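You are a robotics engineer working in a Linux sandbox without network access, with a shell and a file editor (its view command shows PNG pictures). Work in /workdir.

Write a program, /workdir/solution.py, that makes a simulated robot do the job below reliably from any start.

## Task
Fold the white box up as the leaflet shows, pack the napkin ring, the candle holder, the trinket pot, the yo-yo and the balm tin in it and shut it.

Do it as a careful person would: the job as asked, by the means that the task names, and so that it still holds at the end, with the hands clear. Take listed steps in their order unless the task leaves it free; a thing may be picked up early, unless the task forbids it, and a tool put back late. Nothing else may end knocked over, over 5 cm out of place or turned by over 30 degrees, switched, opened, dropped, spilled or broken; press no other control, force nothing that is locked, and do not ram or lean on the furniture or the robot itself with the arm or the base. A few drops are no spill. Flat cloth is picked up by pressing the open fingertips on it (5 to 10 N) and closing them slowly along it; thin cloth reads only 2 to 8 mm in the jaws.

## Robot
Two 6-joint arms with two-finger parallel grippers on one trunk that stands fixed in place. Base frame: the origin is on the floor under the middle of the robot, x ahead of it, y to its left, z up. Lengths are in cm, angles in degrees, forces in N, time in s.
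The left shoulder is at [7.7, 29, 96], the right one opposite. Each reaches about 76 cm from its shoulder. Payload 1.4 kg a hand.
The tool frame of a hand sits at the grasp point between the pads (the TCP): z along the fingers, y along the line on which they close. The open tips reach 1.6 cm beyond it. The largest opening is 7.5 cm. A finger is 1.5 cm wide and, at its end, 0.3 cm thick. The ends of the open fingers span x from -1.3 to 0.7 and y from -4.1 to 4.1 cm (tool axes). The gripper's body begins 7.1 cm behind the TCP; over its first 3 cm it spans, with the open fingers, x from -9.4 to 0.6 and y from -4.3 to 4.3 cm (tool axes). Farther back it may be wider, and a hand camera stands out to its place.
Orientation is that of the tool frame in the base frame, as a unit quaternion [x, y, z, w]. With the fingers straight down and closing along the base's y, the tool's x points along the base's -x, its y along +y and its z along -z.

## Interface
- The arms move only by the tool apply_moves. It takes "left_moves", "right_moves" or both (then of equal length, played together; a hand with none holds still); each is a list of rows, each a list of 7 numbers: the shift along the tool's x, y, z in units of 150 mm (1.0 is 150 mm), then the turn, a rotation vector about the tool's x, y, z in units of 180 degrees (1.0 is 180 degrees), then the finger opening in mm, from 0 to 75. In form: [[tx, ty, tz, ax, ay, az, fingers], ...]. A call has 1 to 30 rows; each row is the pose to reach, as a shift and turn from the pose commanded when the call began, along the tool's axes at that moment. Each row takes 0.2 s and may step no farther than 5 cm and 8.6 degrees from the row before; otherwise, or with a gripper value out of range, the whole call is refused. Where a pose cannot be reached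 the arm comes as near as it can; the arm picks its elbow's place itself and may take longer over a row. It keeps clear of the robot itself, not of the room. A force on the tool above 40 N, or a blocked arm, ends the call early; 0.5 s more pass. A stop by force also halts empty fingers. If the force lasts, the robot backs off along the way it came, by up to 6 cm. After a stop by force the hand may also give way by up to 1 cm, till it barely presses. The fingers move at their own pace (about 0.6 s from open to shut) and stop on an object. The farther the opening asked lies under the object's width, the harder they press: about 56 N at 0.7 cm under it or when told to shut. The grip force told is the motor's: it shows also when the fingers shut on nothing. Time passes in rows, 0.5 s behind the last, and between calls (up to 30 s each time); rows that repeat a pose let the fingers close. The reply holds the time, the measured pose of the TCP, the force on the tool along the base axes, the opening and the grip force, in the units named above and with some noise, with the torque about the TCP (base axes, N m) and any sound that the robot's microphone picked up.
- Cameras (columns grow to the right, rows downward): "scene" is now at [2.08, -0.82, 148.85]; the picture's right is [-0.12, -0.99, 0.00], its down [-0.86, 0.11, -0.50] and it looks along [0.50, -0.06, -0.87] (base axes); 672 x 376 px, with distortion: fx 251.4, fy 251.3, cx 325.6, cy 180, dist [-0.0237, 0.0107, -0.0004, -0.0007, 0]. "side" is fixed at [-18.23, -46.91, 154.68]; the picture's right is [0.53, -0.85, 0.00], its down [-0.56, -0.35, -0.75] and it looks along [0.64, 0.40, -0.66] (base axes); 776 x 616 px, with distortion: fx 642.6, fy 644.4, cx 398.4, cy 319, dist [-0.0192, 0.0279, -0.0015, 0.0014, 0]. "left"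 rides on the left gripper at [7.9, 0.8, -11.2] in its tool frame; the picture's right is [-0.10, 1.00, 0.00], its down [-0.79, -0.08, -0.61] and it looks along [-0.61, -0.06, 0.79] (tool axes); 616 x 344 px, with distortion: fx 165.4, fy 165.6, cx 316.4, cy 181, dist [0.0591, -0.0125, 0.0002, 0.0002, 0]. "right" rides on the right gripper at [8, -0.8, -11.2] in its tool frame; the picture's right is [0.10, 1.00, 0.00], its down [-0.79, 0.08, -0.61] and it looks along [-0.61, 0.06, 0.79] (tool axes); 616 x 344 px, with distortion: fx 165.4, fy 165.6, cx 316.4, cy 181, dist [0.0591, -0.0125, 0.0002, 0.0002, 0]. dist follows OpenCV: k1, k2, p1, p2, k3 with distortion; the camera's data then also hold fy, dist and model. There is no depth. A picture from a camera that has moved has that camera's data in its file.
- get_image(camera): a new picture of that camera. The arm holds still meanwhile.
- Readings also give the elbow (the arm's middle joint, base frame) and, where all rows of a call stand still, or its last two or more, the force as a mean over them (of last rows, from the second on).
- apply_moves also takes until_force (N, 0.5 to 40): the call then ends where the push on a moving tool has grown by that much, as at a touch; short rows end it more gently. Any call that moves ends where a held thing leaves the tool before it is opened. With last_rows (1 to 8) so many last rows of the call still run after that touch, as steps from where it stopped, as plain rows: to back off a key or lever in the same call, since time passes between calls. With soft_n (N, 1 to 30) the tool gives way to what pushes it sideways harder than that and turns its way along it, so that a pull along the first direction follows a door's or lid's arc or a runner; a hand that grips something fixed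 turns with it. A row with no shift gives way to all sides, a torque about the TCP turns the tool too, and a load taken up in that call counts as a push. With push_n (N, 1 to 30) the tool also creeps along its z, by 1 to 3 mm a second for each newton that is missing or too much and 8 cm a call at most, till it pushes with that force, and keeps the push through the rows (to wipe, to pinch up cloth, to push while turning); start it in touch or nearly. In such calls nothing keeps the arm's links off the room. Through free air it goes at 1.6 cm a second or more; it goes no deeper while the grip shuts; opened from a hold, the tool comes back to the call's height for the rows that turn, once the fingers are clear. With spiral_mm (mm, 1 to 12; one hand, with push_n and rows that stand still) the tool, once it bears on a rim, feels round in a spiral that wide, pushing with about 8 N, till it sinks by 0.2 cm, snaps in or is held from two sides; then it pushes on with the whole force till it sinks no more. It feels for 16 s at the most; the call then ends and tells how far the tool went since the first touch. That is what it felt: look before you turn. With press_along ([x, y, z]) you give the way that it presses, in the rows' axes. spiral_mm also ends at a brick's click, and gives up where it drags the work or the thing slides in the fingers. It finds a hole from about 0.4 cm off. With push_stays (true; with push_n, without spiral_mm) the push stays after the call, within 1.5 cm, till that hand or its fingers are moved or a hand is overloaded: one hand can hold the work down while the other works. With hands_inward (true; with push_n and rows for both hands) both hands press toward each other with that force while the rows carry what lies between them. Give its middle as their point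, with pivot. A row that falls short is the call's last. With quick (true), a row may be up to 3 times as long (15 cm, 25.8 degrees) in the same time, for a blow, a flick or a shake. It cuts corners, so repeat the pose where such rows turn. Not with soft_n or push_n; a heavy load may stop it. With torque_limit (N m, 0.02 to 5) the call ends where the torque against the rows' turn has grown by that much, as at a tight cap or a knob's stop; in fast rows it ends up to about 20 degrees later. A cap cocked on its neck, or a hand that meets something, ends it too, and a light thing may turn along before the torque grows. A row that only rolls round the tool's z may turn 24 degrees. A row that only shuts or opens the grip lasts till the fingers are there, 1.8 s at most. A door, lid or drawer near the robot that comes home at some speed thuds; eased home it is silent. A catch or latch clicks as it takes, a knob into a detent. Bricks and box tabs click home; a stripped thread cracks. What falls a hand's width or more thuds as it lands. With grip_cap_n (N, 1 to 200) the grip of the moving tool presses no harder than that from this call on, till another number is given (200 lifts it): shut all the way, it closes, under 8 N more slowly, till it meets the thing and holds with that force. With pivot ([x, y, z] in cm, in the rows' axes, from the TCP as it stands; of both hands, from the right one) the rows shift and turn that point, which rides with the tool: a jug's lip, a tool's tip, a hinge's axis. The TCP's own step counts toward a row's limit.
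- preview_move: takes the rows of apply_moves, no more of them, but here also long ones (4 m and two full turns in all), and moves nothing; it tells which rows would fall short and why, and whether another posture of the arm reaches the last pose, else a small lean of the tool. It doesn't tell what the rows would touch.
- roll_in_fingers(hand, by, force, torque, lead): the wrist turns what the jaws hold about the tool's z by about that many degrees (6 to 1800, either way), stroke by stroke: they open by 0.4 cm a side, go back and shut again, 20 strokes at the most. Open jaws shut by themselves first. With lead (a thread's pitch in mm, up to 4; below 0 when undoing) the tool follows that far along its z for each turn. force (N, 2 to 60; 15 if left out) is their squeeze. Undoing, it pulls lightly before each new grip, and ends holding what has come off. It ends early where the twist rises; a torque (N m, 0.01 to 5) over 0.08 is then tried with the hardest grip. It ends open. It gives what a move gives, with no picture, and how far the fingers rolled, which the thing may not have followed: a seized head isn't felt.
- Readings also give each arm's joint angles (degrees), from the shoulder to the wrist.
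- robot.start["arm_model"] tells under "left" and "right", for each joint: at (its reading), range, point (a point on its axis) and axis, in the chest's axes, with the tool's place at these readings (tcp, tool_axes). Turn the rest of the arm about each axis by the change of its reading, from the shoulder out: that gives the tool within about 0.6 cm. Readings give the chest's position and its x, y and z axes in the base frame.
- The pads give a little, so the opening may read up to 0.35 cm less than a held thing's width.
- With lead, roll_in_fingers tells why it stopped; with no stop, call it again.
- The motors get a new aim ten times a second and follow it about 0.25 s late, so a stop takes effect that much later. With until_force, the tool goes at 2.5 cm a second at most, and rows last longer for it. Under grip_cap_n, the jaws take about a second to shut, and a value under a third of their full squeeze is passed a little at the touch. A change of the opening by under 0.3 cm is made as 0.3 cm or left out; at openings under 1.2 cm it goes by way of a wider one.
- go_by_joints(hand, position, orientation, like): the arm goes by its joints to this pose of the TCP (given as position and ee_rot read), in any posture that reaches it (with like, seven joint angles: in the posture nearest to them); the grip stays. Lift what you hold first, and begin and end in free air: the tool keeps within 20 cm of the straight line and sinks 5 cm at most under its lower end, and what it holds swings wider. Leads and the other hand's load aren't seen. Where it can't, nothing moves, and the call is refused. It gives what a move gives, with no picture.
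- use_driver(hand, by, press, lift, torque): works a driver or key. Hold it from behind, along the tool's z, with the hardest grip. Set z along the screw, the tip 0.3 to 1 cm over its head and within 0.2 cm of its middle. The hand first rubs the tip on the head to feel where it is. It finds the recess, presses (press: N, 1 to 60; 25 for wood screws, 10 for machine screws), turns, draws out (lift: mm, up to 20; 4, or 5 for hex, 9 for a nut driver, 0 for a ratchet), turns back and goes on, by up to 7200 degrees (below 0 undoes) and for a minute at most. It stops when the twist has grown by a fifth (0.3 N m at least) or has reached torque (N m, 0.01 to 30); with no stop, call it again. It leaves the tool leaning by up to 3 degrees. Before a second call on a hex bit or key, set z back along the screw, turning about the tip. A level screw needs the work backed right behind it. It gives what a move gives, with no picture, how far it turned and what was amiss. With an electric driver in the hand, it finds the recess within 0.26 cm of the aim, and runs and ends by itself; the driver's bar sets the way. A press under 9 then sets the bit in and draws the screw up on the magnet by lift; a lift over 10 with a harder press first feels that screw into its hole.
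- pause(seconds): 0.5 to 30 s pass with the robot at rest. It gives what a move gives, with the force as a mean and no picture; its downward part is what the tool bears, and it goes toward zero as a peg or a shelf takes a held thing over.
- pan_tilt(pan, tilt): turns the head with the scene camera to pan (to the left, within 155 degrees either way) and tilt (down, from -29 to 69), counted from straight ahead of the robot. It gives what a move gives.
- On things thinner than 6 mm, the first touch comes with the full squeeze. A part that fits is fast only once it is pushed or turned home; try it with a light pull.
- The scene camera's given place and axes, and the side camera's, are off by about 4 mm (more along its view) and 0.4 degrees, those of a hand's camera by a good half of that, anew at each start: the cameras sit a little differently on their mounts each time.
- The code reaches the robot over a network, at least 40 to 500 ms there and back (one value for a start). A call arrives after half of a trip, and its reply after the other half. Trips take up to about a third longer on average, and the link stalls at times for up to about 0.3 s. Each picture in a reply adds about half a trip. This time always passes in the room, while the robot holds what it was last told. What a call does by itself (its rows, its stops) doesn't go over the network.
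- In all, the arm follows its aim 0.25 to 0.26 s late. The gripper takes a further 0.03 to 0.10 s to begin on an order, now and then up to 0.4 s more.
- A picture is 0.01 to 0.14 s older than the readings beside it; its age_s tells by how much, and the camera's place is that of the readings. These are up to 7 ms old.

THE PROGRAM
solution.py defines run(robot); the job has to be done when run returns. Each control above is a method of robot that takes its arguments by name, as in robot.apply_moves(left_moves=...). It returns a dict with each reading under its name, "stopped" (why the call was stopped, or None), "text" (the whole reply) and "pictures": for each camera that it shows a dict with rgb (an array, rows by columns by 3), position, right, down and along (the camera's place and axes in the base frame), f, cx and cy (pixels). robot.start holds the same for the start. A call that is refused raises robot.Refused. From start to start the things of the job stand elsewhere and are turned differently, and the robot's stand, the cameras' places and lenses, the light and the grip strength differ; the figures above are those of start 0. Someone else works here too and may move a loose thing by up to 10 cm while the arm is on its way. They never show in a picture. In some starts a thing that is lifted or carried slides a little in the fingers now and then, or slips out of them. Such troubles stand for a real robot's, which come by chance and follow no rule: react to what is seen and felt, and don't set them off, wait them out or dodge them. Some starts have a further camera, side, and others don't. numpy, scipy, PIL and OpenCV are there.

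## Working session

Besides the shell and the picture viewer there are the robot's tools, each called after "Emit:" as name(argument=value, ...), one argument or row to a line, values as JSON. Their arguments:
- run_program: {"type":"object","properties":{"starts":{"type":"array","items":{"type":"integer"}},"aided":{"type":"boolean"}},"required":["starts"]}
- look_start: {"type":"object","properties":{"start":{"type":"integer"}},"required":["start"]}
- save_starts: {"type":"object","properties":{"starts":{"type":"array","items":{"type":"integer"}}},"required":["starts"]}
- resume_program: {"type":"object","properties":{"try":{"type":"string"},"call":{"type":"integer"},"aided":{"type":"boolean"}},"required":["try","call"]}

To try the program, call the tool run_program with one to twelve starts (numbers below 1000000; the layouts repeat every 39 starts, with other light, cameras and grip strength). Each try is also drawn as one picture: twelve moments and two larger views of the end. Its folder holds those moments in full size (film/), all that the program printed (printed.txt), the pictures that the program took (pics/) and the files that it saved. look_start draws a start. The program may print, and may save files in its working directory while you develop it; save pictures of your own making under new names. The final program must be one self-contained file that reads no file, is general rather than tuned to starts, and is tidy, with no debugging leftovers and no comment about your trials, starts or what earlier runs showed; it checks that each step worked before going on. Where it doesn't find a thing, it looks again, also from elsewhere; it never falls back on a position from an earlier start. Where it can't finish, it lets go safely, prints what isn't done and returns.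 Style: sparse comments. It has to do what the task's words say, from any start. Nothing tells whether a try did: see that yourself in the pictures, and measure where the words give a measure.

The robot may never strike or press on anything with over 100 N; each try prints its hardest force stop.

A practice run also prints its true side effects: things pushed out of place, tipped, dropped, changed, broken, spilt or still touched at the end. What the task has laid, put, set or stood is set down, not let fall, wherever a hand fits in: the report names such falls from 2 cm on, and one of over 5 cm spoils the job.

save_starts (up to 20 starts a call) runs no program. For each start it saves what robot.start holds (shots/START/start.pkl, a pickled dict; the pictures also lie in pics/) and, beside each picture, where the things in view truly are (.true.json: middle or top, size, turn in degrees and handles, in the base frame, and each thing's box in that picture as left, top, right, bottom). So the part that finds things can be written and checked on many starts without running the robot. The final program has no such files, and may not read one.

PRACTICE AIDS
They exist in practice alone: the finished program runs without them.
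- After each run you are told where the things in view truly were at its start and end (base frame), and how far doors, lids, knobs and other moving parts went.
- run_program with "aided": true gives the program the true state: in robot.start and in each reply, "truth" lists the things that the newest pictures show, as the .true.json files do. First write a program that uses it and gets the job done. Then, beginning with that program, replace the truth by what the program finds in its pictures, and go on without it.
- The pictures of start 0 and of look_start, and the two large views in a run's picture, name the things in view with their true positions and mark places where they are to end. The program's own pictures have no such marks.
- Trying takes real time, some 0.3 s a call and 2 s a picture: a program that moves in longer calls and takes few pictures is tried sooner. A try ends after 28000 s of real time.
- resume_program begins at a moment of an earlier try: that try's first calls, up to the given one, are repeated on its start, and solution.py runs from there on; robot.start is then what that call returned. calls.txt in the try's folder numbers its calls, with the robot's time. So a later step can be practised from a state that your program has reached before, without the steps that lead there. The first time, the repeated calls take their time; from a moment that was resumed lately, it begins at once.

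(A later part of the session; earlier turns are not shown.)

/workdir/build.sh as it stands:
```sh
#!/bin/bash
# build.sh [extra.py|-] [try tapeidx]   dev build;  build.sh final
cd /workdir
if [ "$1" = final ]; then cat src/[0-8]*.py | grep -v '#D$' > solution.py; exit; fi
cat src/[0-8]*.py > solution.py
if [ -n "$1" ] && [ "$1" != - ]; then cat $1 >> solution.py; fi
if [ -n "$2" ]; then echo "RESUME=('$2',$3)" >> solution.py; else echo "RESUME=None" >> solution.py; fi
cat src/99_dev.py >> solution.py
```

```bash
cd /workdir && cat src/60_hands.py src/70_fold.py
```

```text
# ---------------------------------------------------------------- getting about

NOTHING = np.zeros(3)
OUTLOOKS = {'left': [((38, 6, 16), lean(0)), ((38, 14, 12), roll(-45)), ((38, 14, 10), lean(-85, 30)),
                     ((41, 12, 10), lean(0, 25)), ((34, 10, 10), lean(-72, 44)), ((44, 2, 8), lean(-90))],
            'right': [((36, -12, 14), lean(20, 40)), ((38, -16, 11), lean(88, 40)), ((39, -19, 12), roll(45)),
                      ((41, -9, 10), lean(70, 22))]}


class Hands(Rig):
    """Moves that every step needs."""

    def above(self, arm, p, R, height):
        """A pose over p, drawn back along the fingers where reach or room run out."""
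        def merit(top):
            q = arm.joints(top, R)
            slack = slack_in_joints(q)
            return min(1, slack / 10, self.room.gap(arm.parts(q)) / 2 if self.room and slack > 0 else 1)

        return max((p + (Z - R[:, 2] * [back, back, 0]) * (TABLE + height - p[2]) for back in (0, .4, .8, 1.3)), key=merit), R

    def rise(self, arm, height=9.):
        if arm.force.any():
            arm.move(force=NOTHING, hold=1)
        if arm.aim[0][2] < TABLE + height - .1:
            arm.move(self.above(arm, *arm.aim, height), step=2.5)

    def hover(self, arm, p, R, grip=None, height=9.):
        self.rise(arm, min(height, 9))
        arm.swing(*self.above(arm, p, R, height), grip=grip, hold=2)

    def park(self, *arms):
        for arm in arms:
            p = np.array([27, 46 * SIDE[arm.hand], 98.])
            if np.linalg.norm(arm.aim[0] - p) > 3:
                self.rise(arm, 11)
                arm.swing(p, lean(20 * SIDE[arm.hand], 10), step=4)

    def clearance(self, arm, p, R, width, things=(), box=None):
        """The least gap that a hand in this pose leaves, or less than zero if the arm can't take it."""
        q = arm.joints(p, R)
        if slack_in_joints(q) < 3:
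            return -9.
        parts = arm.parts(q, width)
        P = np.concatenate(parts[:6])
        gaps = [self.room.gap(parts) - 1, (box or self.box).distance(P, standing=True).min() - .5]
        for name in things:
            offset = P - self.things[name]
            gaps.append(np.maximum(np.hypot(*offset.T[:2]) - THINGS[name][0], offset[:, 2] - THINGS[name][1]).min())
        return min(gaps)

    def learn_arm(self, arm, count):
        """Look at the flat blank from several sides, to learn how far the arm is from where it reads."""
        DEV.step('learn ' + arm.hand)  #D
        good = 0
        for (x, y, z), R in OUTLOOKS[arm.hand]:
            p = np.array([x, np.clip(self.box.c[1] + y, -12, 36 if arm is self.left else 10), TABLE + z])
            if good < count and self.clearance(arm, p, R, 7.5) > 0:
                arm.swing(p, R, grip=75, hold=2)
                good += self.sight(self.view(arm.hand))
        self.park(arm)
        if good < min(count, 3):
            raise Failed(f'the {arm.hand} camera does not find the box')

    def check_box(self, *cameras, loose=None):
        if self.look(*cameras, loose=loose) > 2:
            raise Moved('the box has moved')

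    def drag(self, x, y):
        """Slide the box to x, y, square to the robot, by two fingertips pressed on flat card."""
        arm, box, goal = self.left, self.box, copy.deepcopy(self.box)
        goal.c, goal.yaw = np.array([x, y, TABLE]), 0.
        DEV.step(f'drag {x:.1f} {y:.1f}')  #D
        spots = [(0, 16)] if box.a['front'] > 45 else [(0, 2), (-3, 8), (0, 14.5), (-3, 20), (3, -3)]
        for at, azimuth in ((at, azimuth) for azimuth in (0, -40, 40, 90, -90) for at in spots):
            if min(self.clearance(arm, *b.pose(*at, z, lean(azimuth)), 7, box=b) for b in (box, goal) for z in (.3, 8)) > .3:
                break
        else:
            raise Failed('I cannot reach the box')
        self.hover(arm, *box.pose(*at, 0, lean(azimuth)), grip=70, height=8)
        self.check_box('left')
        self.land(arm, *box.pose(*at, CARD, lean(azimuth)), force=8)
        for _ in range(4):
            turn = rot(Z, -box.yaw)
            arm.move((goal.c + turn @ (arm.aim[0] - box.c), turn @ arm.aim[1]), step=1, turn=3, hold=2)
            p, R = arm.pose()
            box.yaw = np.degrees(np.arctan2(-R[0, 1], R[1, 1])) - azimuth
            box.c = np.r_[p[:2], TABLE] - box.B @ [*at, 0]
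            self.look('left')
            DEV.say('dragged', arms=[arm])  #D
            if np.linalg.norm(box.c - goal.c) < .5 and abs(box.yaw) < 1.5:
                break
        arm.move(arm.pose(), force=NOTHING, hold=1)
        self.rise(arm)

    def land(self, arm, p, R, force):
        arm.move((p + Z * .9, R), step=2, hold=1, cap=200)
        arm.to(p, step=.4)
        arm.press(force)

    def steady(self, arm, x, y, azimuth, tilt, force=25, z=CARD):
        """Hold the box down with shut fingertips."""
        DEV.step(f'steady {arm.hand} {x} {y}')  #D
        pose = x, y, z + .7 * cos_sin(tilt)[1], lean(azimuth, tilt)
        self.hover(arm, *self.box.pose(*pose), grip=0)
        self.check_box(arm.hand)
        self.land(arm, *self.box.pose(*pose), force=force)
        DEV.say('holds', arms=[arm])  #D


# ---------------------------------------------------------------- folding

# name: a point on the crease, the panel's length, how far out a finger pushes it, its stiffness
HINGES = {'side L': ((-7.65, 0), 5.12, 4.1, .5), 'side R': ((7.65, 0), 5.12, 4.1, .5), 'inner': ((0, -13.69), 5.06, 4.1, .5),
          'wing L': ((-7.2, 20.5), 4.3, 3.2, .42), 'wing R': ((7.2, 20.5), 4.3, 3.2, .42), 'flap': ((0, 27.8), 4.25, 3.2, .42)}
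EAR_AZIMUTHS = {'back ear L': (-71, -82), 'back ear R': (-75, -88), 'front ear L': (90, 90), 'front ear R': (72, 86)}


def crease_moment(stiffness, angle):
    return stiffness * (.43 * angle + 5.7)


def ears_of(name):
    return [child for child in PANELS if PANELS[child][0] == name]


class Folder(Hands):
    """The folds. Card keeps a little over half of the angle it was bent to, so each is bent far over."""

    def outward(self, name):
        return self.box.B @ np.cross(Z, PANELS[name][2])

    def pry(self, name):
        """Pinch a flat panel between its edge and a fingertip planted behind its crease, and roll it up."""
        arm, box, (at, length, *_) = self.left, self.box, HINGES[name]
        DEV.step('pry ' + name, name, *ears_of(name))  #D

        def pose(angle, width, up=0.):
            out = self.outward(name)
            A = rot(np.cross(out, Z), angle)
            return box.at(*at, CARD + up) - out * .15 + A @ out * width / 2, A @ box.B @ lean(-90 if at[0] else 0)

        def plant(width):
            arm.contact = TIP - Y * np.sign(at[0] or at[1]) * width / 2

        wide = length + 1.05
        self.hover(arm, *pose(-3.5, wide), grip=10 * wide, height=7.5)
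        for _ in range(6):
            self.check_box('left', loose={name: (-4, 60)})
            if box.a[name] > 16:
                return
            arm.move(pose(-3.5, wide, 1), grip=10 * wide, step=2, hold=2, cap=12)
            arm.true_up()
            arm.move(pose(-3.5, wide), step=.4)
            plant(wide)
            arm.press(26)
            arm.move(pose(-3.5, length + .15), grip=0, hold=8)
            DEV.say('shut', name, arms=[arm])  #D
            width = arm.width
            plant(width)
            for angle in (15, 30, 44):
                arm.move(pose(angle, width), turn=2.5, hold=1)
                DEV.say(angle, name, arms=[arm])  #D
                if arm.width < length - 1.2:
                    break
            arm.move(grip=75, force=NOTHING, hold=3)
            arm.trim, arm.contact = np.zeros(6), TIP
            arm.move(pose(angle * .7, 7.5, 2.5), pose(-3.5, 7.5, 7.2), hold=1)
        raise Failed(f'the {name} does not come up')

    def sweep(self, name, peak):
        """Push a raised panel over to peak with shut fingertips, while the other hand holds the box."""
        arm, box, (at, length, r, stiffness) = self.left, self.box, HINGES[name]
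        DEV.step('sweep ' + name, name, *ears_of(name))  #D

        def tip(angle):
            c, s = cos_sin(angle)
            if angle <= 90:
                return crease + out * (length * c + .45) + Z * (length * (s - 1) + r)
            v = r - .3 * min(1, (angle - 90) / 20)
            return crease + out * (v * c + .45 * s) + Z * (v * s - .45 * c)

        def hand(angle):
            if name == 'flap':
                return box.B @ roll(-18, 20)
            return rot(np.cross(Z, out), np.interp(angle, [25, 40, 70], [3, 10, 18])) @ box.B @ lean(-90, 31)

        def reached():
            p = arm.pose()[0] - crease - .02 * arm.force
            x, z = p @ out, p[2]
            by_edge = np.arccos(np.clip((x - .45) / length, -1, 1))
            return np.degrees(max(by_edge, (np.arctan2(z, x) + 1) % (2 * np.pi) - 1 + np.arcsin(.45 / max(1, np.hypot(x, z)))))

        def push(angle):
            c, s = cos_sin(angle)
            lever = np.interp(angle, [75, 95], [length * (s + .15 * c), r])
            size = extra + max(np.interp(angle - start, [0, 25], [4, 8]), 2.5 + crease_moment(stiffness, angle) / lever)
            return size * (-out if angle < 90 else Z * c - out * s)

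        for aimed in (False, True):
            if aimed:
                self.check_box('left', loose={name: (4, 104), **{ear: (-60, 10) for ear in ears_of(name) if box.a[ear]}})
            out, start = self.outward(name), box.a[name]
            crease = box.at(at[0], at[1] + 2 * ('wing' in name), CARD / 2)
            r = max(HINGES[name][2], length * (1 - cos_sin(start)[1]) + .4)
            if not aimed:
                self.hover(arm, tip(start) + out * 1.4, hand(start), grip=0)
        arm.move((tip(start) + out * 1.4 + Z * .8, hand(start)), step=2, hold=2, cap=200)
        arm.true_up()
        arm.to(tip(start) + out * 1.4, step=.6, hold=1)
        up, extra, angle, now = np.clip(arm.aim[0][2] - arm.pose()[0][2], -.5, .5) * .7, 0, start, start
        arm.to(tip(start) + Z * up, step=.5, force=-out * 2)
        for _ in range(30):
            angle = min(max(angle + 13, now + 5), max(angle + 4, now + 25), peak)
            arm.move((tip(angle) + Z * up, hand(angle)), step=.35, turn=3, force=push(angle), hold=1)
            now = reached()
            DEV.say(f'{angle:.0f} est {now:.0f} f {np.linalg.norm(arm.force):.1f}', name, arms=[arm])  #D
            if now > peak - 3 or np.linalg.norm(arm.force) > 28:
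                break
            if angle < 105:
                up = np.clip(up - .5 * (arm.pose()[0] - tip(angle))[2], -.8, .8)
            if angle - now > 12 or angle == peak:
                extra += 1.5 if angle < 140 else 4
            if now - angle > 8:
                extra = max(-3, extra - 1.5)
        rest = min(95, peak * .55)
        arm.move(*((tip(a), hand(a)) for a in np.arange(angle - 8, rest, -8)), (tip(rest) + out * .6 + Z * 4, hand(rest)), force=NOTHING)
        box.a.update({name: .57 * (now - 10), **{ear: -40 for ear in ears_of(name)}})
        self.hover(arm, crease + out * 3 + box.B @ Y * 8 * (name != 'flap'), hand(25), grip=75, height=11)
        self.look('left', loose={name: (0, 110), **{ear: (-60, 10) for ear in ears_of(name)}})

    def fold_ear(self, arm, name):
        """One finger swings an ear in past the side wall, then the jaws squeeze the two together."""
        box, sx, sy = self.box, 1 if name.endswith('R') else -1, 1 if name.startswith('back') else -1
        DEV.step('ear ' + name, name, PANELS[name][0])  #D

        def hand(angle):
            return box.B @ lean(np.interp(angle, [60, 150], EAR_AZIMUTHS[name]), 44)

        def pose(angle, aside=0., up=0.):
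            c, s = cos_sin(angle)
            x, y = 7.65 - 4.4 * s + c * np.interp(angle, [90, 120], [1, .2]) + aside, 7.57 + 4.4 * c + .7 * s
            width, R = np.clip(9.6 - x, 0, 7.5), hand(angle)
            z = np.interp(angle, [30, 115, 140], [1.35, 3.3, 3.5]) + up
            return box.at(sx * x, sy * y, z) + R[:, 1] * np.sign(R[0, 1]) * sx * width / 2, R, width * 10

        def pinch(width, outer=8.1, z=3.3):
            return box.at(sx * (outer - width / 2), sy * 3.77, z), hand(160), width * 10

        self.hover(arm, box.at(sx * 9, sy * 11, 1), hand(0), grip=0)
        self.check_box(arm.hand, loose={name: (-60, 110)})
        angle = box.a[name] - 22
        arm.move(pose(angle, 1.3, 5.5), pose(angle, 1.3), pose(angle), step=2, hold=1, cap=200)
        for end in (40, 100, 140):
            if end > angle:
                c, s = cos_sin(end)
                arm.move(*map(pose, np.linspace(angle, end, int((end - angle) / 8) + 2)[1:]),
                         force=-box.B @ [sx * c, sy * s, 0] * (1 + end / 70), hold=1)
                angle = end
                DEV.say(end, name, PANELS[name][0], arms=[arm])  #D
        arm.move(*map(pinch, (4, 3.3, 2.7, 2.1, 1.6)), force=NOTHING, hold=3)
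        DEV.say('pinch', name, PANELS[name][0], arms=[arm])  #D
        arm.move(*(pinch(*v) for v in ((2.5, 7.8), (3.5, 7.6), (4.5, 7.5), (5.5, 7.5, 3.8), (6, 7.5, 4.5), (6, 7.5, 5.5), (6, 7.5, 7.5))))
        box.a[name] = 88
        self.hover(arm, box.at(sx * 4, sy * 8, 1), hand(0), grip=75, height=11)
        self.look(arm.hand, loose={name: (-60, 110)})

    def roll_front(self):
        """Scoop up the front wall and roll its inner half down over the ears; the jaws end up pinching both."""
        arm, box, x = self.right, self.box, -2.3
        DEV.step('front', 'front', 'rim', 'inner', 'front ear L', 'front ear R')  #D

        def pose(front, over, r, swing, width):
            R = box.B @ roll(swing, 40)
            p = box.on('inner', x, -13.69 - r, -.2, front=front, rim=over / 2, inner=over / 2)
            return p - R[:, 1] * (width / 2 + .25 * np.clip((110 - over) / 40, 0, 1)), R, width * 10

        stages = np.array([(0, 20, 4.2, 30, 0), (20, 35, 3.8, 30, 0), (50, 45, 3.4, 32, 2), (80, 50, 3.2, 35, 5),
                           (90, 85, 3.4, 35, 6.2), (90, 110, 3.6, 25, 5.2), (90, 135, 3.6, 12, 3.7)])
        self.hover(arm, *box.pose(x, -20.5, 0, roll(30, 40)), grip=0)
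        self.check_box('right')
        arm.move(box.pose(x, -20.5, 1.6, roll(30, 40)), step=2, hold=2, cap=200)
        arm.true_up()
        arm.move(box.pose(x, -20.5, .9, roll(30, 40)), box.pose(x, -18.2, .9, roll(30, 40)), step=.7)
        for a, b in zip(stages, stages[1:]):
            arm.move(*(pose(*v) for v in np.linspace(a, b, 6)[1:]), hold=2, cap=12)
            DEV.say(b, 'front', 'rim', 'inner', arms=[arm])  #D
        arm.move((*box.pose(x, -6.6, 2.8, roll(5, 40)), 37), (*box.pose(x, -7.1, 2.7, roll(2, 40)), 0),
                 box.pose(x, -7.6, 2.6, roll(0, 40)), step=.2, hold=6)
        DEV.say('shut', 'front', 'rim', 'inner', arms=[arm])  #D
        box.a.update(front=90, rim=69, inner=111)

    def seat_tabs(self):
        """Press on the front wall's top while the jaws ease and squeeze it, till the tabs click home."""
        left, right, box, x = self.left, self.right, self.box, -2.3
        DEV.step('seat', 'front', 'rim', 'inner', 'front ear L', 'front ear R')  #D
        self.heard = ''
        right.to(box.at(x, -7.4, 2.5), grip=14, hold=5, cap=200)
        self.rise(left, 8)
        left.move(box.pose(5.6, 2, 9, lean(-90, 4)), box.pose(5.6, -7.35, 7.2, lean(-90, 4)), hold=2)
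        left.true_up()
        left.to(box.at(5.6, -7.35, 5.6), step=.3)
        left.press(26, hold=4)
        DEV.say('press', 'front', 'rim', 'inner')  #D
        for k in range(6):
            if self.heard.count('click') >= 2:
                break
            left.press(3, hold=2)
            right.to(box.at(x, -7.6, 2.2), grip=8.5, hold=6)
            DEV.say('close', 'front', 'rim', 'inner')  #D
            left.press(30, hold=4)
            DEV.say('press', 'front', 'rim', 'inner')  #D
            right.move(grip=12.5, hold=6)
            DEV.say('ease', 'front', 'rim', 'inner')  #D
        left.move(force=NOTHING, hold=1)
        left.move(box.pose(5.6, -7.35, 7.5, lean(-90, 4)), box.pose(5, 4, 11, lean(-90, 4)))
        right.move(grip=35, hold=4)
        DEV.say('open', 'front', 'rim', 'inner')  #D
        self.rise(right, 12)
        box.a.update(front=90, rim=81, inner=98)
        if 'click' not in self.heard:
            raise Failed('the tabs did not click')
```

```bash
cd /workdir && cat src/74_pack.py src/77_close.py src/80_main.py src/99_dev.py
```

```text
# ---------------------------------------------------------------- packing

# the corner of the box that each thing goes to, and the tilt at which the tapered fingers clear the walls there
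CORNERS = {'balm tin': (1, 1), 'yo-yo': (-1, 1), 'candle holder': (1, -1), 'napkin ring': (-1, -1), 'trinket pot': (0, 0)}
TILTS = {name: 25 + 4 * sy for name, (_, sy) in CORNERS.items()}


def bearing(arm, p):
    return np.degrees(np.arctan2(p[1] - 30 * SIDE[arm.hand], p[0] - 6))


class Packer(Folder):
    def locate(self, names):
        """Find things from the head, and from the right hand where that fails."""
        self.park(*self.arms)
        outlooks = [None, ((34, -12, 20), lean(20, 0)), ((40, 2, 20), lean(30, 20)), ((50, -14, 18), lean(15, 30))]
        for outlook in outlooks:
            if names and outlook:
                self.right.swing(np.add(outlook[0], Z * TABLE), outlook[1], grip=75, hold=2)
            if names:
                view = self.view('right' if outlook else 'scene')
                names = [name for name in names if not self.see(view, name, self.room.feet)]
        if names:
            raise Failed('I cannot find the ' + ' and the '.join(names))

    def see(self, view, name, feet):
        inside = (abs(self.box.local(feet)[:, :2]) < 7).all(1)
        foot, score = spot(view, name, feet + Z * CARD * inside[:, None])
        DEV.thing(name, foot, score, view.told[0])  #D
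        if score > .42:
            self.things[name] = foot
        return score > .42

    def grip_pose(self, name, foot, azimuth, tilt):
        return foot + Z * (THINGS[name][1] - 1), lean(azimuth, tilt)

    def best_grip(self, name, foot, arms, tilts, turns=range(-135, 136, 15)):
        """The easiest way for the open fingers to stand around a thing at foot: arm, azimuth and tilt."""
        others, width = [n for n in self.things if n != name], min(7.5, 2 * THINGS[name][0] + 1.5)
        ways = [(abs(tilt - 25) / 12 + abs(turn) / 60 + 2 * (arm is self.left), arm, bearing(arm, foot) + turn, tilt)
                for arm in arms for tilt in tilts for turn in turns]
        best = .15, None
        for _, arm, azimuth, tilt in sorted(ways, key=lambda way: way[0]):
            p, R = self.grip_pose(name, foot, azimuth, tilt)
            gap = self.clearance(arm, p, R, width, others)
            if gap > best[0] and self.clearance(arm, *self.above(arm, p, R, 9), 7.5) > .3:
                best = gap, (arm, azimuth, tilt)
                if gap > .7:
                    break
        return best[1]

    def holds(self, arm, name):
        return abs(arm.width - 2 * THINGS[name][0] + .1) < .5

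    def pick(self, name, arm, azimuth, tilt):
        DEV.step(f'pick {name} {arm.hand} {azimuth:.0f} {tilt}')  #D
        radius, height = THINGS[name][:2]
        was, width = self.things[name], min(75, 20 * radius + 15)
        self.hover(arm, *self.grip_pose(name, was, azimuth, tilt), grip=75)
        if not self.see(self.view(arm.hand), name, was + cuboid(np.arange(-13, 13, .4), np.arange(-13, 13, .4), [0.])):
            self.locate([name])
            raise Moved(f'the {name} is not where it was')
        if np.linalg.norm(self.things[name] - was) > 1.8:
            raise Moved(f'the {name} has moved')
        p, R = self.grip_pose(name, self.things[name], azimuth, tilt)
        arm.move((p + Z * 2.3, R), grip=width, step=2, hold=2, cap=15)
        arm.true_up()
        arm.to(p, step=.8, hold=1)
        arm.move(grip=0, hold=7)
        DEV.say('gripped', arms=[arm])  #D
        if not self.holds(arm, name):
            arm.move(grip=width, hold=3)
            raise Moved(f'the {name} is not in the fingers')
        self.carried = arm, name

    def carry(self, arm, name, foot, azimuth, tilt, height):
        """Bring the held thing over foot at that height, set it down and open the jaws a little."""
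        p, R = self.grip_pose(name, foot, azimuth, tilt)
        start, held = self.above(arm, *arm.aim, p[2] - TABLE + 3.2)
        over, share = self.above(arm, p, R, p[2] - TABLE + height), max(0, 1 - 16 / np.linalg.norm(p - start))
        short, half = start + (p - start) * [share, share, 0], held @ turned(turn_of(held.T @ R) * share)
        for way in ([(start, held), (short, half)], [(np.r_[short[:2], over[0][2]], half), over], [(p + Z * 1.1, R)]):
            arm.move(*way, step=2, turn=5, hold=2)
            DEV.say('carry', arms=[arm])  #D
            if not self.holds(arm, name):
                self.carried = None
                arm.move(grip=75, hold=3)
                self.locate([name])
                raise Moved(f'the {name} has slipped out')
            arm.true_up()
        arm.to(p, step=.4, hold=2)
        DEV.thing(name, foot, 0, 'down')  #D
        arm.move(grip=20 * THINGS[name][0] + 5, hold=4)
        self.things[name], self.carried = foot, None

    def shift(self, name, fits):
        """Move a thing to the nearest bare place that fits and where the right hand can take it again."""
        way = self.best_grip(name, self.things[name], self.arms, (22, 10, 0, 32, 40, 47, -15, -30))
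        if way is None:
            raise Failed(f'I cannot reach the {name}')
        arm, _, tilt = way
        feet = self.room.feet[(self.room.inland[self.room.cell(self.room.feet)] > 4) & (self.room.feet[:, 0] > 28)][::3]
        apart = np.min([np.linalg.norm(feet - p, axis=1) for n, p in self.things.items() if n != name], 0)
        cost = np.linalg.norm(feet - self.things[name], axis=1) + 5 * np.maximum(0, 9 - apart)
        good = (apart > 6) & fits(feet) & (np.linalg.norm(feet[:, :2] - [6, -30], axis=1) < 54)
        for foot in feet[good][np.argsort(cost[good])][:120:3]:
            down = self.best_grip(name, foot, [arm], [tilt], range(-90, 91, 30))
            if down and self.best_grip(name, foot, [self.right], [TILTS[name]], range(-90, 91, 30)):
                break
        else:
            raise Failed(f'there is no room for the {name}')
        self.park(*(other for other in self.arms if other is not arm))
        self.pick(name, *way)
        DEV.step(f'shift {name} to {foot[:2]}')  #D
        self.carry(arm, name, foot, down[1], tilt, 7 if self.box.a['side L'] > 10 else 3.2)
        arm.move(grip=min(75, 20 * THINGS[name][0] + 15), hold=1)
        self.rise(arm)

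    def pack(self, name):
        """The fingers don't fit into a corner, so a thing is set down short of it and pushed there."""
        arm, box, (sx, sy), radius = self.right, self.box, CORNERS[name], THINGS[name][0]
        way = self.best_grip(name, self.things[name], [arm], [TILTS[name]])
        if way is None:
            self.shift(name, lambda feet: box.distance(feet) > 8)
            raise Moved(f'the {name} needed another grip')
        self.pick(name, *way)
        DEV.step('pack ' + name)  #D
        y = {-1: radius - 6.3, 0: .6, 1: 7 - radius}[sy]
        self.carry(arm, name, box.at((4.8 - radius) * sx, y, CARD), box.yaw + 90, TILTS[name], 6.4)
        if sx:
            half, R = radius + .25, box.B @ rot(Y, -19 * sx) @ lean(90, TILTS[name])
            p = box.at(sx * (6.4 - 2 * radius), y, 1.2) - R[:, 1] * sx * half
            arm.move((p, R), step=.3, turn=3, hold=2)
            self.things[name] = box.at(sx * (6.35 - radius), y, CARD)
            DEV.thing(name, self.things[name], 0, 'pushed')  #D
            arm.move((p - box.B @ X * .25 * sx + Z * .3, R), (p - box.B @ X * sx * 2 + Z * 6, R), step=1)
        self.hover(arm, *box.pose(0, 0, 0, lean(90, 29)), grip=75, height=11)
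        self.look('right')
        DEV.thing(name, self.things[name], 0, 'left')  #D


# ---------------------------------------------------------------- shutting

class Closer(Packer):
    def behind_lid(self, back, lid, r=4.8):
        return self.box.on('lid', 0, 13.02 + r, -.2, back=back, lid=lid)

    def lift_lid(self):
        """Lift back wall and lid by the flap, so that a finger fits under them."""
        arm, box = self.left, self.box
        DEV.step('lift', 'flap', 'lid', 'back')  #D

        def pinch(share, out=2.4):
            back, lid, flap = 42 * share, 28 * share, box.a['flap'] - 8 * share
            return box.on('flap', 0, 27.8 + out, back=back, lid=lid, flap=flap), box.B @ roll(back + lid + flap - 90, 25)

        self.hover(arm, *pinch(0, 8), grip=25)
        self.check_box('left', loose={'flap': (20, 100)})
        arm.move(pinch(0, 8), pinch(0, 5.5), hold=2, cap=10)
        arm.true_up()
        arm.move(pinch(0), step=.8)
        arm.move(grip=0, hold=6)
        DEV.say('pinched', 'flap', arms=[arm])  #D
        if not .1 < arm.width < 1:
            raise Failed('the flap is not in the fingers')
        arm.move(*map(pinch, np.linspace(.1, 1, 10)), step=1.2, turn=4, hold=2)
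        DEV.say('lifted', 'back', 'lid', 'flap', arms=[arm])  #D
        arm.move(*map(pinch, np.linspace(.9, .5, 5)), step=1.5, turn=5)
        arm.move(grip=30, hold=3)
        arm.move(pinch(.47, 7))
        box.a.update(back=16, lid=2)

    def raise_lid(self):
        """Stand the back wall up once, so that it stays half way, and remain behind the lid."""
        arm, box = self.left, self.box
        DEV.step('raise', 'flap', 'lid', 'back', 'wing L', 'wing R')  #D
        arm.trim = np.zeros(6)
        arm.move(box.pose(0, 35, 12, roll(-30)), box.pose(0, 33, 3, roll(-55)), grip=0, cap=200)
        arm.move(box.pose(0, 25, 2, roll(-57)), box.pose(0, 23, 6, roll(-64)), box.pose(0, 21, 9, roll(-68)), step=1.2)
        arm.move(box.pose(0, 15, 12, roll(-68)), box.pose(0, 11, 10.5, roll(-65)), step=1.2, hold=1, force=box.B @ [0, -3, 0])
        arm.move((self.behind_lid(66, 29, 4.5), box.B @ roll(-62)), (self.behind_lid(80, 32, 4.5), box.B @ roll(-60)),
                 step=.6, hold=2, force=box.B @ [0, -5, -1])
        DEV.say('up', 'back', 'lid')  #D
        arm.move((self.behind_lid(50, 18, 4.5), box.B @ roll(-65)), step=1, hold=1, force=NOTHING)
        box.a.update(back=57, lid=3)

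    def straddle(self, slope):
        """One fingertip on the back wall and one on the lid, which rises by slope."""
        top, low = self.behind_lid(90, 90 - slope), self.box.at(0, 8.1, 4.2)
        _, y, z = (top - low) @ self.box.B
        return (top + low) / 2, self.box.B @ roll(np.degrees(np.arctan2(-z, -y))), 10 * math.hypot(y, z)

    def bring_lid_over(self):
        """The right fingers keep the box from sliding while the left ones tip the lid over it."""
        left, right, box = self.left, self.right, self.box
        DEV.step('over', 'flap', 'lid', 'back', 'front', 'wing L', 'wing R')  #D

        def pose(back, lid, swing, width):
            R = box.B @ roll(-swing)
            return self.behind_lid(back, lid) + R[:, 1] * width / 2, R, width * 10

        self.rise(right)
        right.move(box.pose(0, -13, 10, roll(40)), box.pose(0, -10.5, 4.2, roll(55)), step=2, hold=2)
        right.true_up()
        right.to(box.at(0, -8.3, 4.2), step=.6, hold=1)
        left.move(*(pose(50, 14, 65, width) for width in (1.5, 3, 4.5, 6)), step=.5, hold=1)
        for stage, down in (((85, 25, 60, 6.6), 1), ((90, 42, 56, 6.6), 2), ((90, 55, 47, 6), 3)):
            self.play({left: left.plan(pose(*stage), step=.6, turn=3, hold=2, force=box.B @ [0, -3, -down]),
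                       right: right.plan(hold=2, force=box.B @ [0, 3, 0])})
            DEV.say(stage, 'back', 'lid')  #D
        left.move(self.straddle(31), step=.5, turn=3, hold=2, force=box.B @ [0, -4, -3])
        box.a.update(back=90, lid=61)
        self.play({left: left.plan(hold=2, force=box.B @ [0, -1, -3]),
                   right: right.plan(box.pose(0, -13, 6, roll(55)), box.pose(0, -14, 14, roll(55)), hold=2, force=NOTHING)})
        self.look('scene', 'right', loose={'lid': (20, 86), 'flap': (30, 90)})

    def tuck(self):
        """The right jaws bend the flap under and take the lid down, the left ones push back and finish."""
        left, right, box = self.left, self.right, self.box
        DEV.step('tuck', 'flap', 'lid', 'back', 'front', 'wing L', 'wing R')  #D
        slope, rest, R = 90 - box.a['lid'], box.a['flap'], box.B @ roll(55)

        def at_flap(slope, flap, off=.15):
            return box.on('flap', 0, 30.3, -off, back=90, lid=90 - slope, flap=flap) + R[:, 1] * 1.5, R

        def push(slope, flap, left_slope):
            size = min(.5 * (flap - rest), crease_moment(.5, flap)) / 2.5
            c, s = cos_sin(slope)
            self.play({left: left.plan(self.straddle(left_slope), step=.3, turn=2, hold=3, force=box.B @ [0, -size * c, -3]),
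                       right: right.plan(at_flap(slope, flap), step=.3, hold=3, force=box.B @ [0, c, -.7 * s] * size)})
            DEV.say(f'e{slope:.0f} f{flap:.0f}', 'back', 'lid', 'flap')  #D

        if not 20 < slope < 42:
            raise Failed('the lid does not come over')
        right.move(at_flap(slope, rest, 1.2), grip=30, hold=2)
        right.true_up()
        right.contact = TIP - Y * 1.5
        for flap in (rest, 75, 95, 112):
            push(slope, max(flap, rest), 31)
        for slope, flap in ((22, 110), (17, 107), (14, 104), (12, 102)):
            push(slope, flap, slope + 3)
        self.play({left: left.plan(hold=4, force=box.B @ [0, -2, -6]),
                   right: right.plan((at_flap(12, 90, 1.5)[0] + Z * .3, R), step=.3, hold=2, force=NOTHING)})
        DEV.say('let go', 'back', 'lid', 'flap')  #D
        right.move(box.pose(0, -11, 11, roll(45)), grip=0)
        left.move(self.straddle(3), step=.3, turn=2, hold=3, force=box.B @ [0, -2, -7])
        DEV.say('down', 'back', 'lid', 'flap')  #D
        box.a.update(lid=88, flap=90)

    def press_shut(self):
        left, right, box = self.left, self.right, self.box
        DEV.step('press', 'flap', 'lid', 'back', 'front', 'rim', 'inner', 'wing L', 'wing R')  #D
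        right.contact = TIP
        right.move(box.pose(0, -5.3, 10, roll(30)), hold=2)
        right.true_up()
        right.to(box.at(0, -5.3, 5.3), step=.5, hold=3)
        DEV.say('pressed', 'back', 'lid', 'flap')  #D
        left.move(force=NOTHING, hold=1)
        left.move((left.aim[0] + box.B @ [0, 2, 3], left.aim[1]), box.pose(0, 18, 14, roll(-20)))
        right.to(box.at(0, -5.3, 9), step=.5)
        box.a.update(back=89, lid=91, flap=89)


# ---------------------------------------------------------------- the job

class Job(Closer):
    def __init__(self, robot):
        super().__init__(robot)
        self.room, self.things, self.carried, self.tray_y = None, {}, None, 18.

    def survey(self):
        DEV.step('survey')  #D
        self.park(*self.arms)
        for pan, tilt in ((10, 60), (25, 55), (-5, 55)):
            self.call('pan_tilt', pan=pan, tilt=tilt)
            view = self.view('scene')
            if self.find_box(view, places(42, 15, 21, 33, 1.5), np.arange(-180, 180, 6)):
                break
        else:
            raise Failed('I cannot find the box')
        self.box_places.append(np.r_[self.box.c[:2], self.box.yaw])
        self.sight(view)
        self.room = Room(view, self.box)
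        self.learn_arm(self.left, 2)
        self.learn_arm(self.right, 2)
        self.room = Room(self.view('scene'), self.box)
        self.tray_y = np.clip(self.room.right + 43, 18, 21)

    def station_x(self, y):
        return min(38.5, self.room.far[abs(self.room.ys - y) < 9].min() - 16.5)

    def station(self, y):
        x = self.station_x(self.tray_y)
        for _ in range(3):
            if np.linalg.norm(self.box.c[:2] - [x, y]) < 1.2 and abs(self.box.yaw) < 3:
                return
            self.park(self.right)
            self.drag(x, y)

    def clear_things(self):
        x, y = self.station_x(self.tray_y), self.tray_y
        swept = [copy.deepcopy(self.box) for _ in range(7)]
        for box, t in zip(swept, np.linspace(0, 1, 7)):
            box.c[:2], box.yaw = box.c[:2] + t * ([x, y] - box.c[:2]), box.yaw * (1 - t)

        def fits(feet):
            return (feet[:, 1] < y - 24.5 - 3 * (feet[:, 0] < 27)) & (np.min([box.distance(feet) for box in swept], 0) > 4.2)

        self.locate(list(THINGS))
        for name in sorted(THINGS, key=lambda name: self.things[name][1]):
            foot = self.things[name]
            if not fits(foot[None] - Y * .7)[0] or not self.best_grip(name, foot, [self.right], [TILTS[name]]):
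                self.shift(name, fits)

    def run(self):
        left, right, box = self.left, self.right, self.box
        self.survey()
        self.clear_things()
        self.station(self.tray_y)
        self.park(*self.arms)
        self.look('scene')
        self.box_places.append(np.r_[box.c[:2], box.yaw])
        self.sight(self.view('scene'))
        self.learn_arm(right, 4)
        self.learn_arm(left, 6)
        for name in ('inner', 'side R', 'side L'):
            self.pry(name)
        self.hover(left, *box.pose(-11, 8, 0, lean(-85, 30)))
        self.steady(right, 4, -2, 78, 40)
        self.sweep('side L', 165)
        self.hover(left, *box.pose(11, 10, 0, lean(-90, 30)))
        self.steady(right, -3, -2, 80, 38)
        self.sweep('side R', 165)
        self.hover(left, *box.pose(0, 12, 0, lean(-75, 44)))
        self.steady(right, 0, -5.5, 85, 35)
        for name in ('back ear L', 'back ear R'):
            self.fold_ear(left, name)
        self.hover(right, *box.pose(0, -16, 0, lean(90, 44)))
        self.steady(left, 0, 3.7, -88, 31)
        for name in ('front ear L', 'front ear R'):
            self.fold_ear(right, name)
        self.roll_front()
        self.seat_tabs()
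        self.park(right)
        self.station(10)
        self.park(left)
        self.locate(list(THINGS))
        for name in THINGS:
            self.pack(name)
        self.station(-1.5)
        for name in ('flap', 'wing R', 'wing L'):
            self.pry(name)
        self.hover(left, *box.pose(-11, 28, 0, lean(-85, 30)))
        self.steady(right, 3, 17, 72, 29)
        self.sweep('wing L', 174)
        self.hover(left, *box.pose(11, 30, 0, lean(-90, 30)))
        self.steady(right, -4, 16.5, 84, 31)
        self.sweep('wing R', 174)
        self.sweep('flap', 100)
        self.hover(left, *box.pose(0, 36, 0, roll(-37, 25)))
        self.steady(right, 0, .6, 88, 42, force=18, z=2.5)
        self.lift_lid()
        self.raise_lid()
        self.bring_lid_over()
        self.tuck()
        self.press_shut()
        self.park(*self.arms)
        self.look('scene', loose={'lid': (30, 100)})


def run(robot):
    Job(robot).run()
import pickle, builtins, time, traceback
np.set_printoptions(precision=2,suppress=True,linewidth=200)
LOG=open('log.txt','w'); DRYRUN='DRY' in globals()
def log(*a): builtins.print(*a,file=LOG,flush=True)
TRUE={'front':'front wall','rim':'wall top','inner':'inner wall','back':'back wall','lid':'lid','flap':'lid flap','side L':'left side','side R':'right side','front ear L':'left front ear','front ear R':'right front ear','back ear L':'left back ear','back ear R':'right back ear','wing L':'left lid wing','wing R':'right lid wing'}
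class Dev:
    def __init__(s): s.T={}; s.shots=[]; s.tag=''; s.touch=(); s.n=0; s.rig=None; s.fresh=set()
    def note(s,r):
        for t in r.get('truth') or []: s.T[t['name'].replace('white box ','')]=t; s.fresh.add(t['name'].replace('white box ',''))
    def keep(s,pic,view,parts): s.shots.append(dict(n=s.n,tag=s.tag,p=view.p,R=view.R,slack=view.slack,told=view.told,box=(s.rig.box.c.copy(),s.rig.box.yaw,dict(s.rig.box.a)),arms=[(a.hand,a.read(),a.error.copy(),a.width) for a in s.rig.arms],T=dict(s.T)))
    def step(s,tag,*touch): s.tag=tag; s.touch=touch; log('==',tag,f"#{s.n} t={s.rig.last['time_s']:.0f} real={time.time()-s.t0:.0f}")
    def now(s,n): return s.T.get(TRUE[n],{}).get('now',float('nan'))
    def looked(s,cams,share,count,moved,names):
        b=s.rig.box; t=s.T.get('white box')
        log('  ',f'#{s.n} look',*[c[0] for c in cams],f'{share:.2f}/{count} moved {moved:.2f}',b.c[:2],f'{b.yaw:.1f}',*(['err',b.c[:2]-t['centre'][:2],f"{b.yaw-t['yaw']:.1f}"] if t else []),*[f'| {n} {b.a[n]:.0f} ({s.now(n)})' for n in names])
    def thing(s,name,foot,score,tag):
        b=s.rig.box; t=s.T.get(name); w=s.T.get('white box')
        log('  ',f'#{s.n}',tag,name,foot,f'{score:.2f}',*(['err',foot[:2]-t['centre'][:2],'in box',(np.array(t['centre'])-w['centre'])@rot(Z,w['yaw']),'tilt',t['tilt']] if t and w else []))
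    def say(s,tag,*names,arms=None):
        r=s.rig; log('    ',tag,*[f'{n} {s.now(n)}' for n in names],*[f"| {a.hand[0]} {r.box.local(a.pose()[0])} e{(a.pose()[0]-a.aim[0])@r.box.B} F{r.last[a.hand+'_wrist_force']} w{a.width} {r.last[a.hand+'_finger_force']}" for a in (arms or r.arms)],r.last.get('heard') or '')
DEV=Dev(); DEV.t0=time.time()
_init=Rig.__init__
def _init2(s,robot): DEV.rig=s; _init(s,robot)
Rig.__init__=_init2
class Tape:
    def __init__(s,robot):
        s.r=robot; s.Refused=robot.Refused; s.tape=[]; s.old=[]
        if RESUME: s.old=pickle.load(open(f'/workdir/runs/{RESUME[0]}/tape.pkl','rb'))[:RESUME[1]+1]
        s.start=s.old[0][2] if s.old else robot.start; s.tape.append(('start',{},s.start)); DEV.note(s.start)
    def __getattr__(s,name):
        def call(**kw):
            n=len(s.tape)
            if n<len(s.old):
                assert s.old[n][0]==name,(n,name,s.old[n][0]); r=s.old[n][2]
                for k,v in kw.items():
                    if k.endswith('moves') and (np.shape(v)!=np.shape(s.old[n][1].get(k)) or abs(np.array(v)-s.old[n][1][k]).max()>.004): log('REPLAY DIFFERS',n)
            else: r=getattr(s.r,name)(**kw)
            s.tape.append((name,kw,r)); DEV.n=n; DEV.note(r); return r
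        return call
_run=run
def run(robot):
    t=Tape(robot)
    try: _run(t)
    except Exception: log(traceback.format_exc()); print('CRASH')
    log('END real',round(time.time()-DEV.t0),'cpu',round(time.process_time()))
    if not DRYRUN: pickle.dump(t.tape,open('tape.pkl','wb')); pickle.dump(DEV.shots,open('shots.pkl','wb'))
```

```bash
cd /workdir && cat last.sh vs.py tr.py dry3.py; ./build.sh; tail -3 solution.py; df -h . | tail -1; du -sh runs
```

```text
#!/bin/bash
d=$(ls -d runs/* | sort -V | tail -1); echo $d; cat $d/log.txt
# dev: load src modules, rebuild views from a run
import glob,pickle,sys
for f in sorted(glob.glob('/workdir/src/[0-7]*.py')): exec(compile(open(f).read(),f,'exec'))
import tr
from mont import *
np.set_printoptions(precision=2,suppress=True,linewidth=170)
def log(*a): print(*a)
def shots(run):
    tape=pickle.load(open(f'/workdir/runs/{run}/tape.pkl','rb')); S=pickle.load(open(f'/workdir/runs/{run}/shots.pkl','rb')); out=[]
    for s in S:
        cam=s['told'][0]; pic=tape[s['n']][2]['pictures'][cam]
        parts=[PLATFORM]+[part for h,q,e,w in s['arms'] for k,part in enumerate(arm_parts(h,q+e[:6],e[6:9],w)) if h!=cam or k<4]
        v=View(pic,s['p'],s['R'],s['slack'][::3],parts); v.s=s; v.cam=cam; v.told=s['told']; b=Box(); b.c,b.yaw,b.a=s['box']; v.box=b; out.append(v)
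    return out
def masked(v):
    im=v.rgb.copy(); im[v.hidden>0]=im[v.hidden>0]*.6+[0,0,70]; return im.clip(0,255).astype(np.uint8)
def draw(v,box,k=2,crop=None):
    im=cv2.resize(masked(v),None,fx=k,fy=k,interpolation=cv2.INTER_CUBIC)
    _,P,uv,n=edges_in_view(v,box.frames()); off,h=nearest_steps(v,uv,n,2)
    for p,o,g in zip(uv,off,h): cv2.circle(im,tuple(np.rint((p+.5)*k-.5).astype(int)),1,(0,255,0) if abs(o)<1.2 and g>.07 else (255,0,0),-1)
    if crop:
        c=v.project(box.at(0,6))[0]*k; x,y=int(np.clip(c[0]-crop[0]/2,0,max(0,im.shape[1]-crop[0]))),int(np.clip(c[1]-crop[1]/2,0,max(0,im.shape[0]-crop[1]))); im=im[y:y+crop[1],x:x+crop[0]]
    return im
def startview(s,cam='scene'):
    S=tr.start(s); pic=S['pictures'].get(cam)
    if pic is None: return None
    q={h:ik(h,np.array(S[h+'_position']),Rot.from_quat(S[h+'_ee_rot']).as_matrix()) for h in SIDE}
    u,_,w=np.linalg.svd(np.array([pic[k] for k in ('right','down','along')]).T)
    return View(pic,np.array(pic['position']),u@w,(.3,.3),[PLATFORM]+[p for h in q for k,p in enumerate(arm_parts(h,q[h],0,7.5)) if h!=cam or k<4])
IT={'napkin ring':(2.3,2.0),'candle holder':(2.7,2.1),'trinket pot':(2.2,2.2),'yo-yo':(2.5,2.2),'balm tin':(2.4,1.9)}
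import json,pickle,numpy as np
def truth(s):
    T={}
    for c in ['scene','left','right','side']:
        try: d=json.load(open(f'/workdir/shots/{s}/pics/000_{c}.true.json'))
        except: continue
        for t in d['things']: T.setdefault(t['name'],t)
    return T
def start(s): return pickle.load(open(f'/workdir/shots/{s}/start.pkl','rb'))
# dry run of the whole job with vision stubbed; prints clearances per step
import sys,pickle,os,copy,numpy as np
from scipy.spatial import cKDTree
from dry2 import Fake,load,tr
Ls=pickle.load(open('/workdir/layouts.pkl','rb'))
SELF=[(0,.8,.3,5),(1,8.2,7.1,2.9),(2,1.5,.5,3),(3,-3.5,-5.8,6.7),(3,8.8,-12,1),(0,-23.8,1.6,9.3),(0,-5.5,-.7,4),(1,5.8,6.7,3.1),(2,-4.5,-2.4,3.6)]
SR=np.array([v[3] for v in SELF]); SK=np.array([v[0]==3 for v in SELF])
def one(s,only=None,quiet=False):
    G=load(); g=type('g',(),G); f=Fake(s); l=Ls[s]; Rig=G['Rig']; DEV=G['DEV']; rot=G['rot']; X,Y,Z=np.eye(3); TH=G['THINGS']
    def find(self,*a): self.box.c[:2]=l['box'][:2]; self.box.yaw=l['box'][2]; return True
    def room(self,view,box):
        self.xs,self.ys=np.arange(10,90,.5),np.arange(-55,60,.5); grid=np.stack(np.meshgrid(self.xs,self.ys,[74.],indexing='ij'),-1)[:,:,0]
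        x,y,a=l['leaf']; over=np.maximum(0,abs(self.ys-y)-20.6); self.far=np.minimum(90,x-(self.ys-y)*np.tan(np.radians(a))+over*5)
        top=(grid[...,0]>max(21,min(l['front'],l['box'][0]-11)))&(grid[...,1]>max(-41,l['right']))&(grid[...,0]<self.far); self.right=l['right']
        self.inland=G['distance_transform_edt'](top)/2; self.feet=grid[top&(grid[...,1]<40)]
    def look(self,*c,loose=None):
        for n in loose or {}:
            if DEV.tag.startswith('pry') and self.box.a[n]<10 and f.pried==DEV.tag: self.box.a[n]=22
            f.pried=DEV.tag
        return 0
    def see(self,view,name,feet): self.things.setdefault(name,np.r_[l['items'][name],74.]); return True
    f.pried=0; Rig.find_box=find; Rig.sight=lambda *a:1; Rig.look=look; Rig.view=lambda *a:0; G['Room'].__init__=room; G['Packer'].see=see; G['Packer'].holds=lambda *a:True
    def spheres(h,q):
        p,R,J,_=G['chain'](h,q); sg=G['SIDE'][h]; A=rot(Z,-sg*q[0])@rot(Y,q[1]+q[2]-90); W=A@rot(Y,q[3]); V=W@rot(Z,sg*(q[4]-90))
        F=[(A,J[3]),(W,J[3]),(V,J[4]),(R,p)]; return np.array([F[k][1]+F[k][0]@[x,0,z] for k,x,z,r in SELF])
    OUT={}
    def hook(r,kw):
        j=DEV.rig; tag=DEV.tag
        for h in G['SIDE']:
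            if h+'_moves' in kw and kw[h+'_moves'][-1][6]==0 and tag.startswith(('pry','lift')): r[h+'_width']=5.2 if tag[0]=='p' else .3
        if tag=='seat': r['heard']='click, click' if j.right.grip==12.5 else ''
        if j.room is None or only is None or not tag.startswith(only): return
        o=OUT.setdefault(tag,{}); n=len(next(iter(DEV.chunk.values())))
        def note(k,d,w=''):
            if d<o.get(k,(99,))[0]: o[k]=(round(float(d),1),w)
        for i in range(n-1,-1,-2):
            P={};S={}
            for a in j.arms:
                q,w=(DEV.chunk[a.hand][i][7:],DEV.chunk[a.hand][i][6]/10) if a.hand in DEV.chunk else (a.q,a.grip/10)
                parts=a.parts(q,w); P[a.hand]=np.concatenate(parts[:6]); S[a.hand]=spheres(a.hand,q); H=P[a.hand]
                if a.hand not in DEV.chunk: continue
                m=np.minimum(q-G['LIMITS'][:,0],G['LIMITS'][:,1]-q); note('lim',m.min()/4,a.hand[0]+str(m.argmin()+1))
                note('leaf',j.room.to_leaflet(np.concatenate(parts[:6]+parts[8:])),a.hand[0])
                note('plat',np.linalg.norm(np.maximum(0,np.c_[H[:,0]-17.3,abs(H[:,1])-45.5,abs(H[:,2]-86.5)-3]),axis=1).min(),a.hand[0])
                note('table',np.concatenate(parts[2:6])[:,2].min()-74,a.hand[0])
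                b=copy.deepcopy(j.box); fr=b.frames()
                for nm,walls in zip(G['PANELS'],G['PANEL_WALLS']):
                    if nm not in DEV.touch and any(abs(b.a[x])>3 for x in G['lineage'](nm)):
                        Q=(H-fr[nm][1])@fr[nm][0]; note('box',np.hypot(np.maximum(0,(Q[:,:2]@walls[:,:2].T+walls[:,2]).max(1)),Q[:,2]).min()-.15,a.hand[0]+' '+nm)
                for nm,p in j.things.items():
                    if nm not in tag and abs(j.box.local(p)[:2]).max()>7.5 and p[2]<74.1 or tag.startswith('pack') and nm not in tag:
                        d=H-p; note('thing',np.maximum(np.hypot(d[:,0],d[:,1])-TH[nm][0],d[:,2]-TH[nm][1]).min(),a.hand[0]+' '+nm)
            note('hands',cKDTree(P['left']).query(P['right'],distance_upper_bound=9)[0].min())
            note('self',(np.linalg.norm(S['left'][:,None]-S['right'][None],axis=2)-SR[:,None]-SR[None]+50*(SK[:,None]&SK[None])).min())
    f.hook=hook; G['print']=lambda *a:0; G['run'](f); t=open('log.txt').read()
    for k,o in OUT.items():
        o=' '.join(f'{a} {d}({w})' for a,(d,w) in o.items() if d<LIMIT)
        if o: print(f'  {k:22}',o)
    print(s,'dry ok, t=',round(f.now['time_s']),'shifts',t.count('== shift'),'drags',t.count('== drag')) if 'Traceback' not in t else print(s,DEV.tag,[x.split(' in ')[-1] for x in t[t.index('Traceback'):].splitlines() if 'File' in x][3:],t.splitlines()[-3])
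LIMIT=float(os.environ.get('LIMIT',1.5))
if __name__=='__main__':
    only=os.environ.get('ONLY'); only=None if only is None else tuple(only.split(','))
    for s in map(int,sys.argv[1:]): one(s,only)
    except Exception: log(traceback.format_exc()); print('CRASH')
    log('END real',round(time.time()-DEV.t0),'cpu',round(time.process_time()))
    if not DRYRUN: pickle.dump(t.tape,open('tape.pkl','wb')); pickle.dump(DEV.shots,open('shots.pkl','wb'))
/dev/vda        252G  2.9G   79G   4% /
1.3G	runs
```

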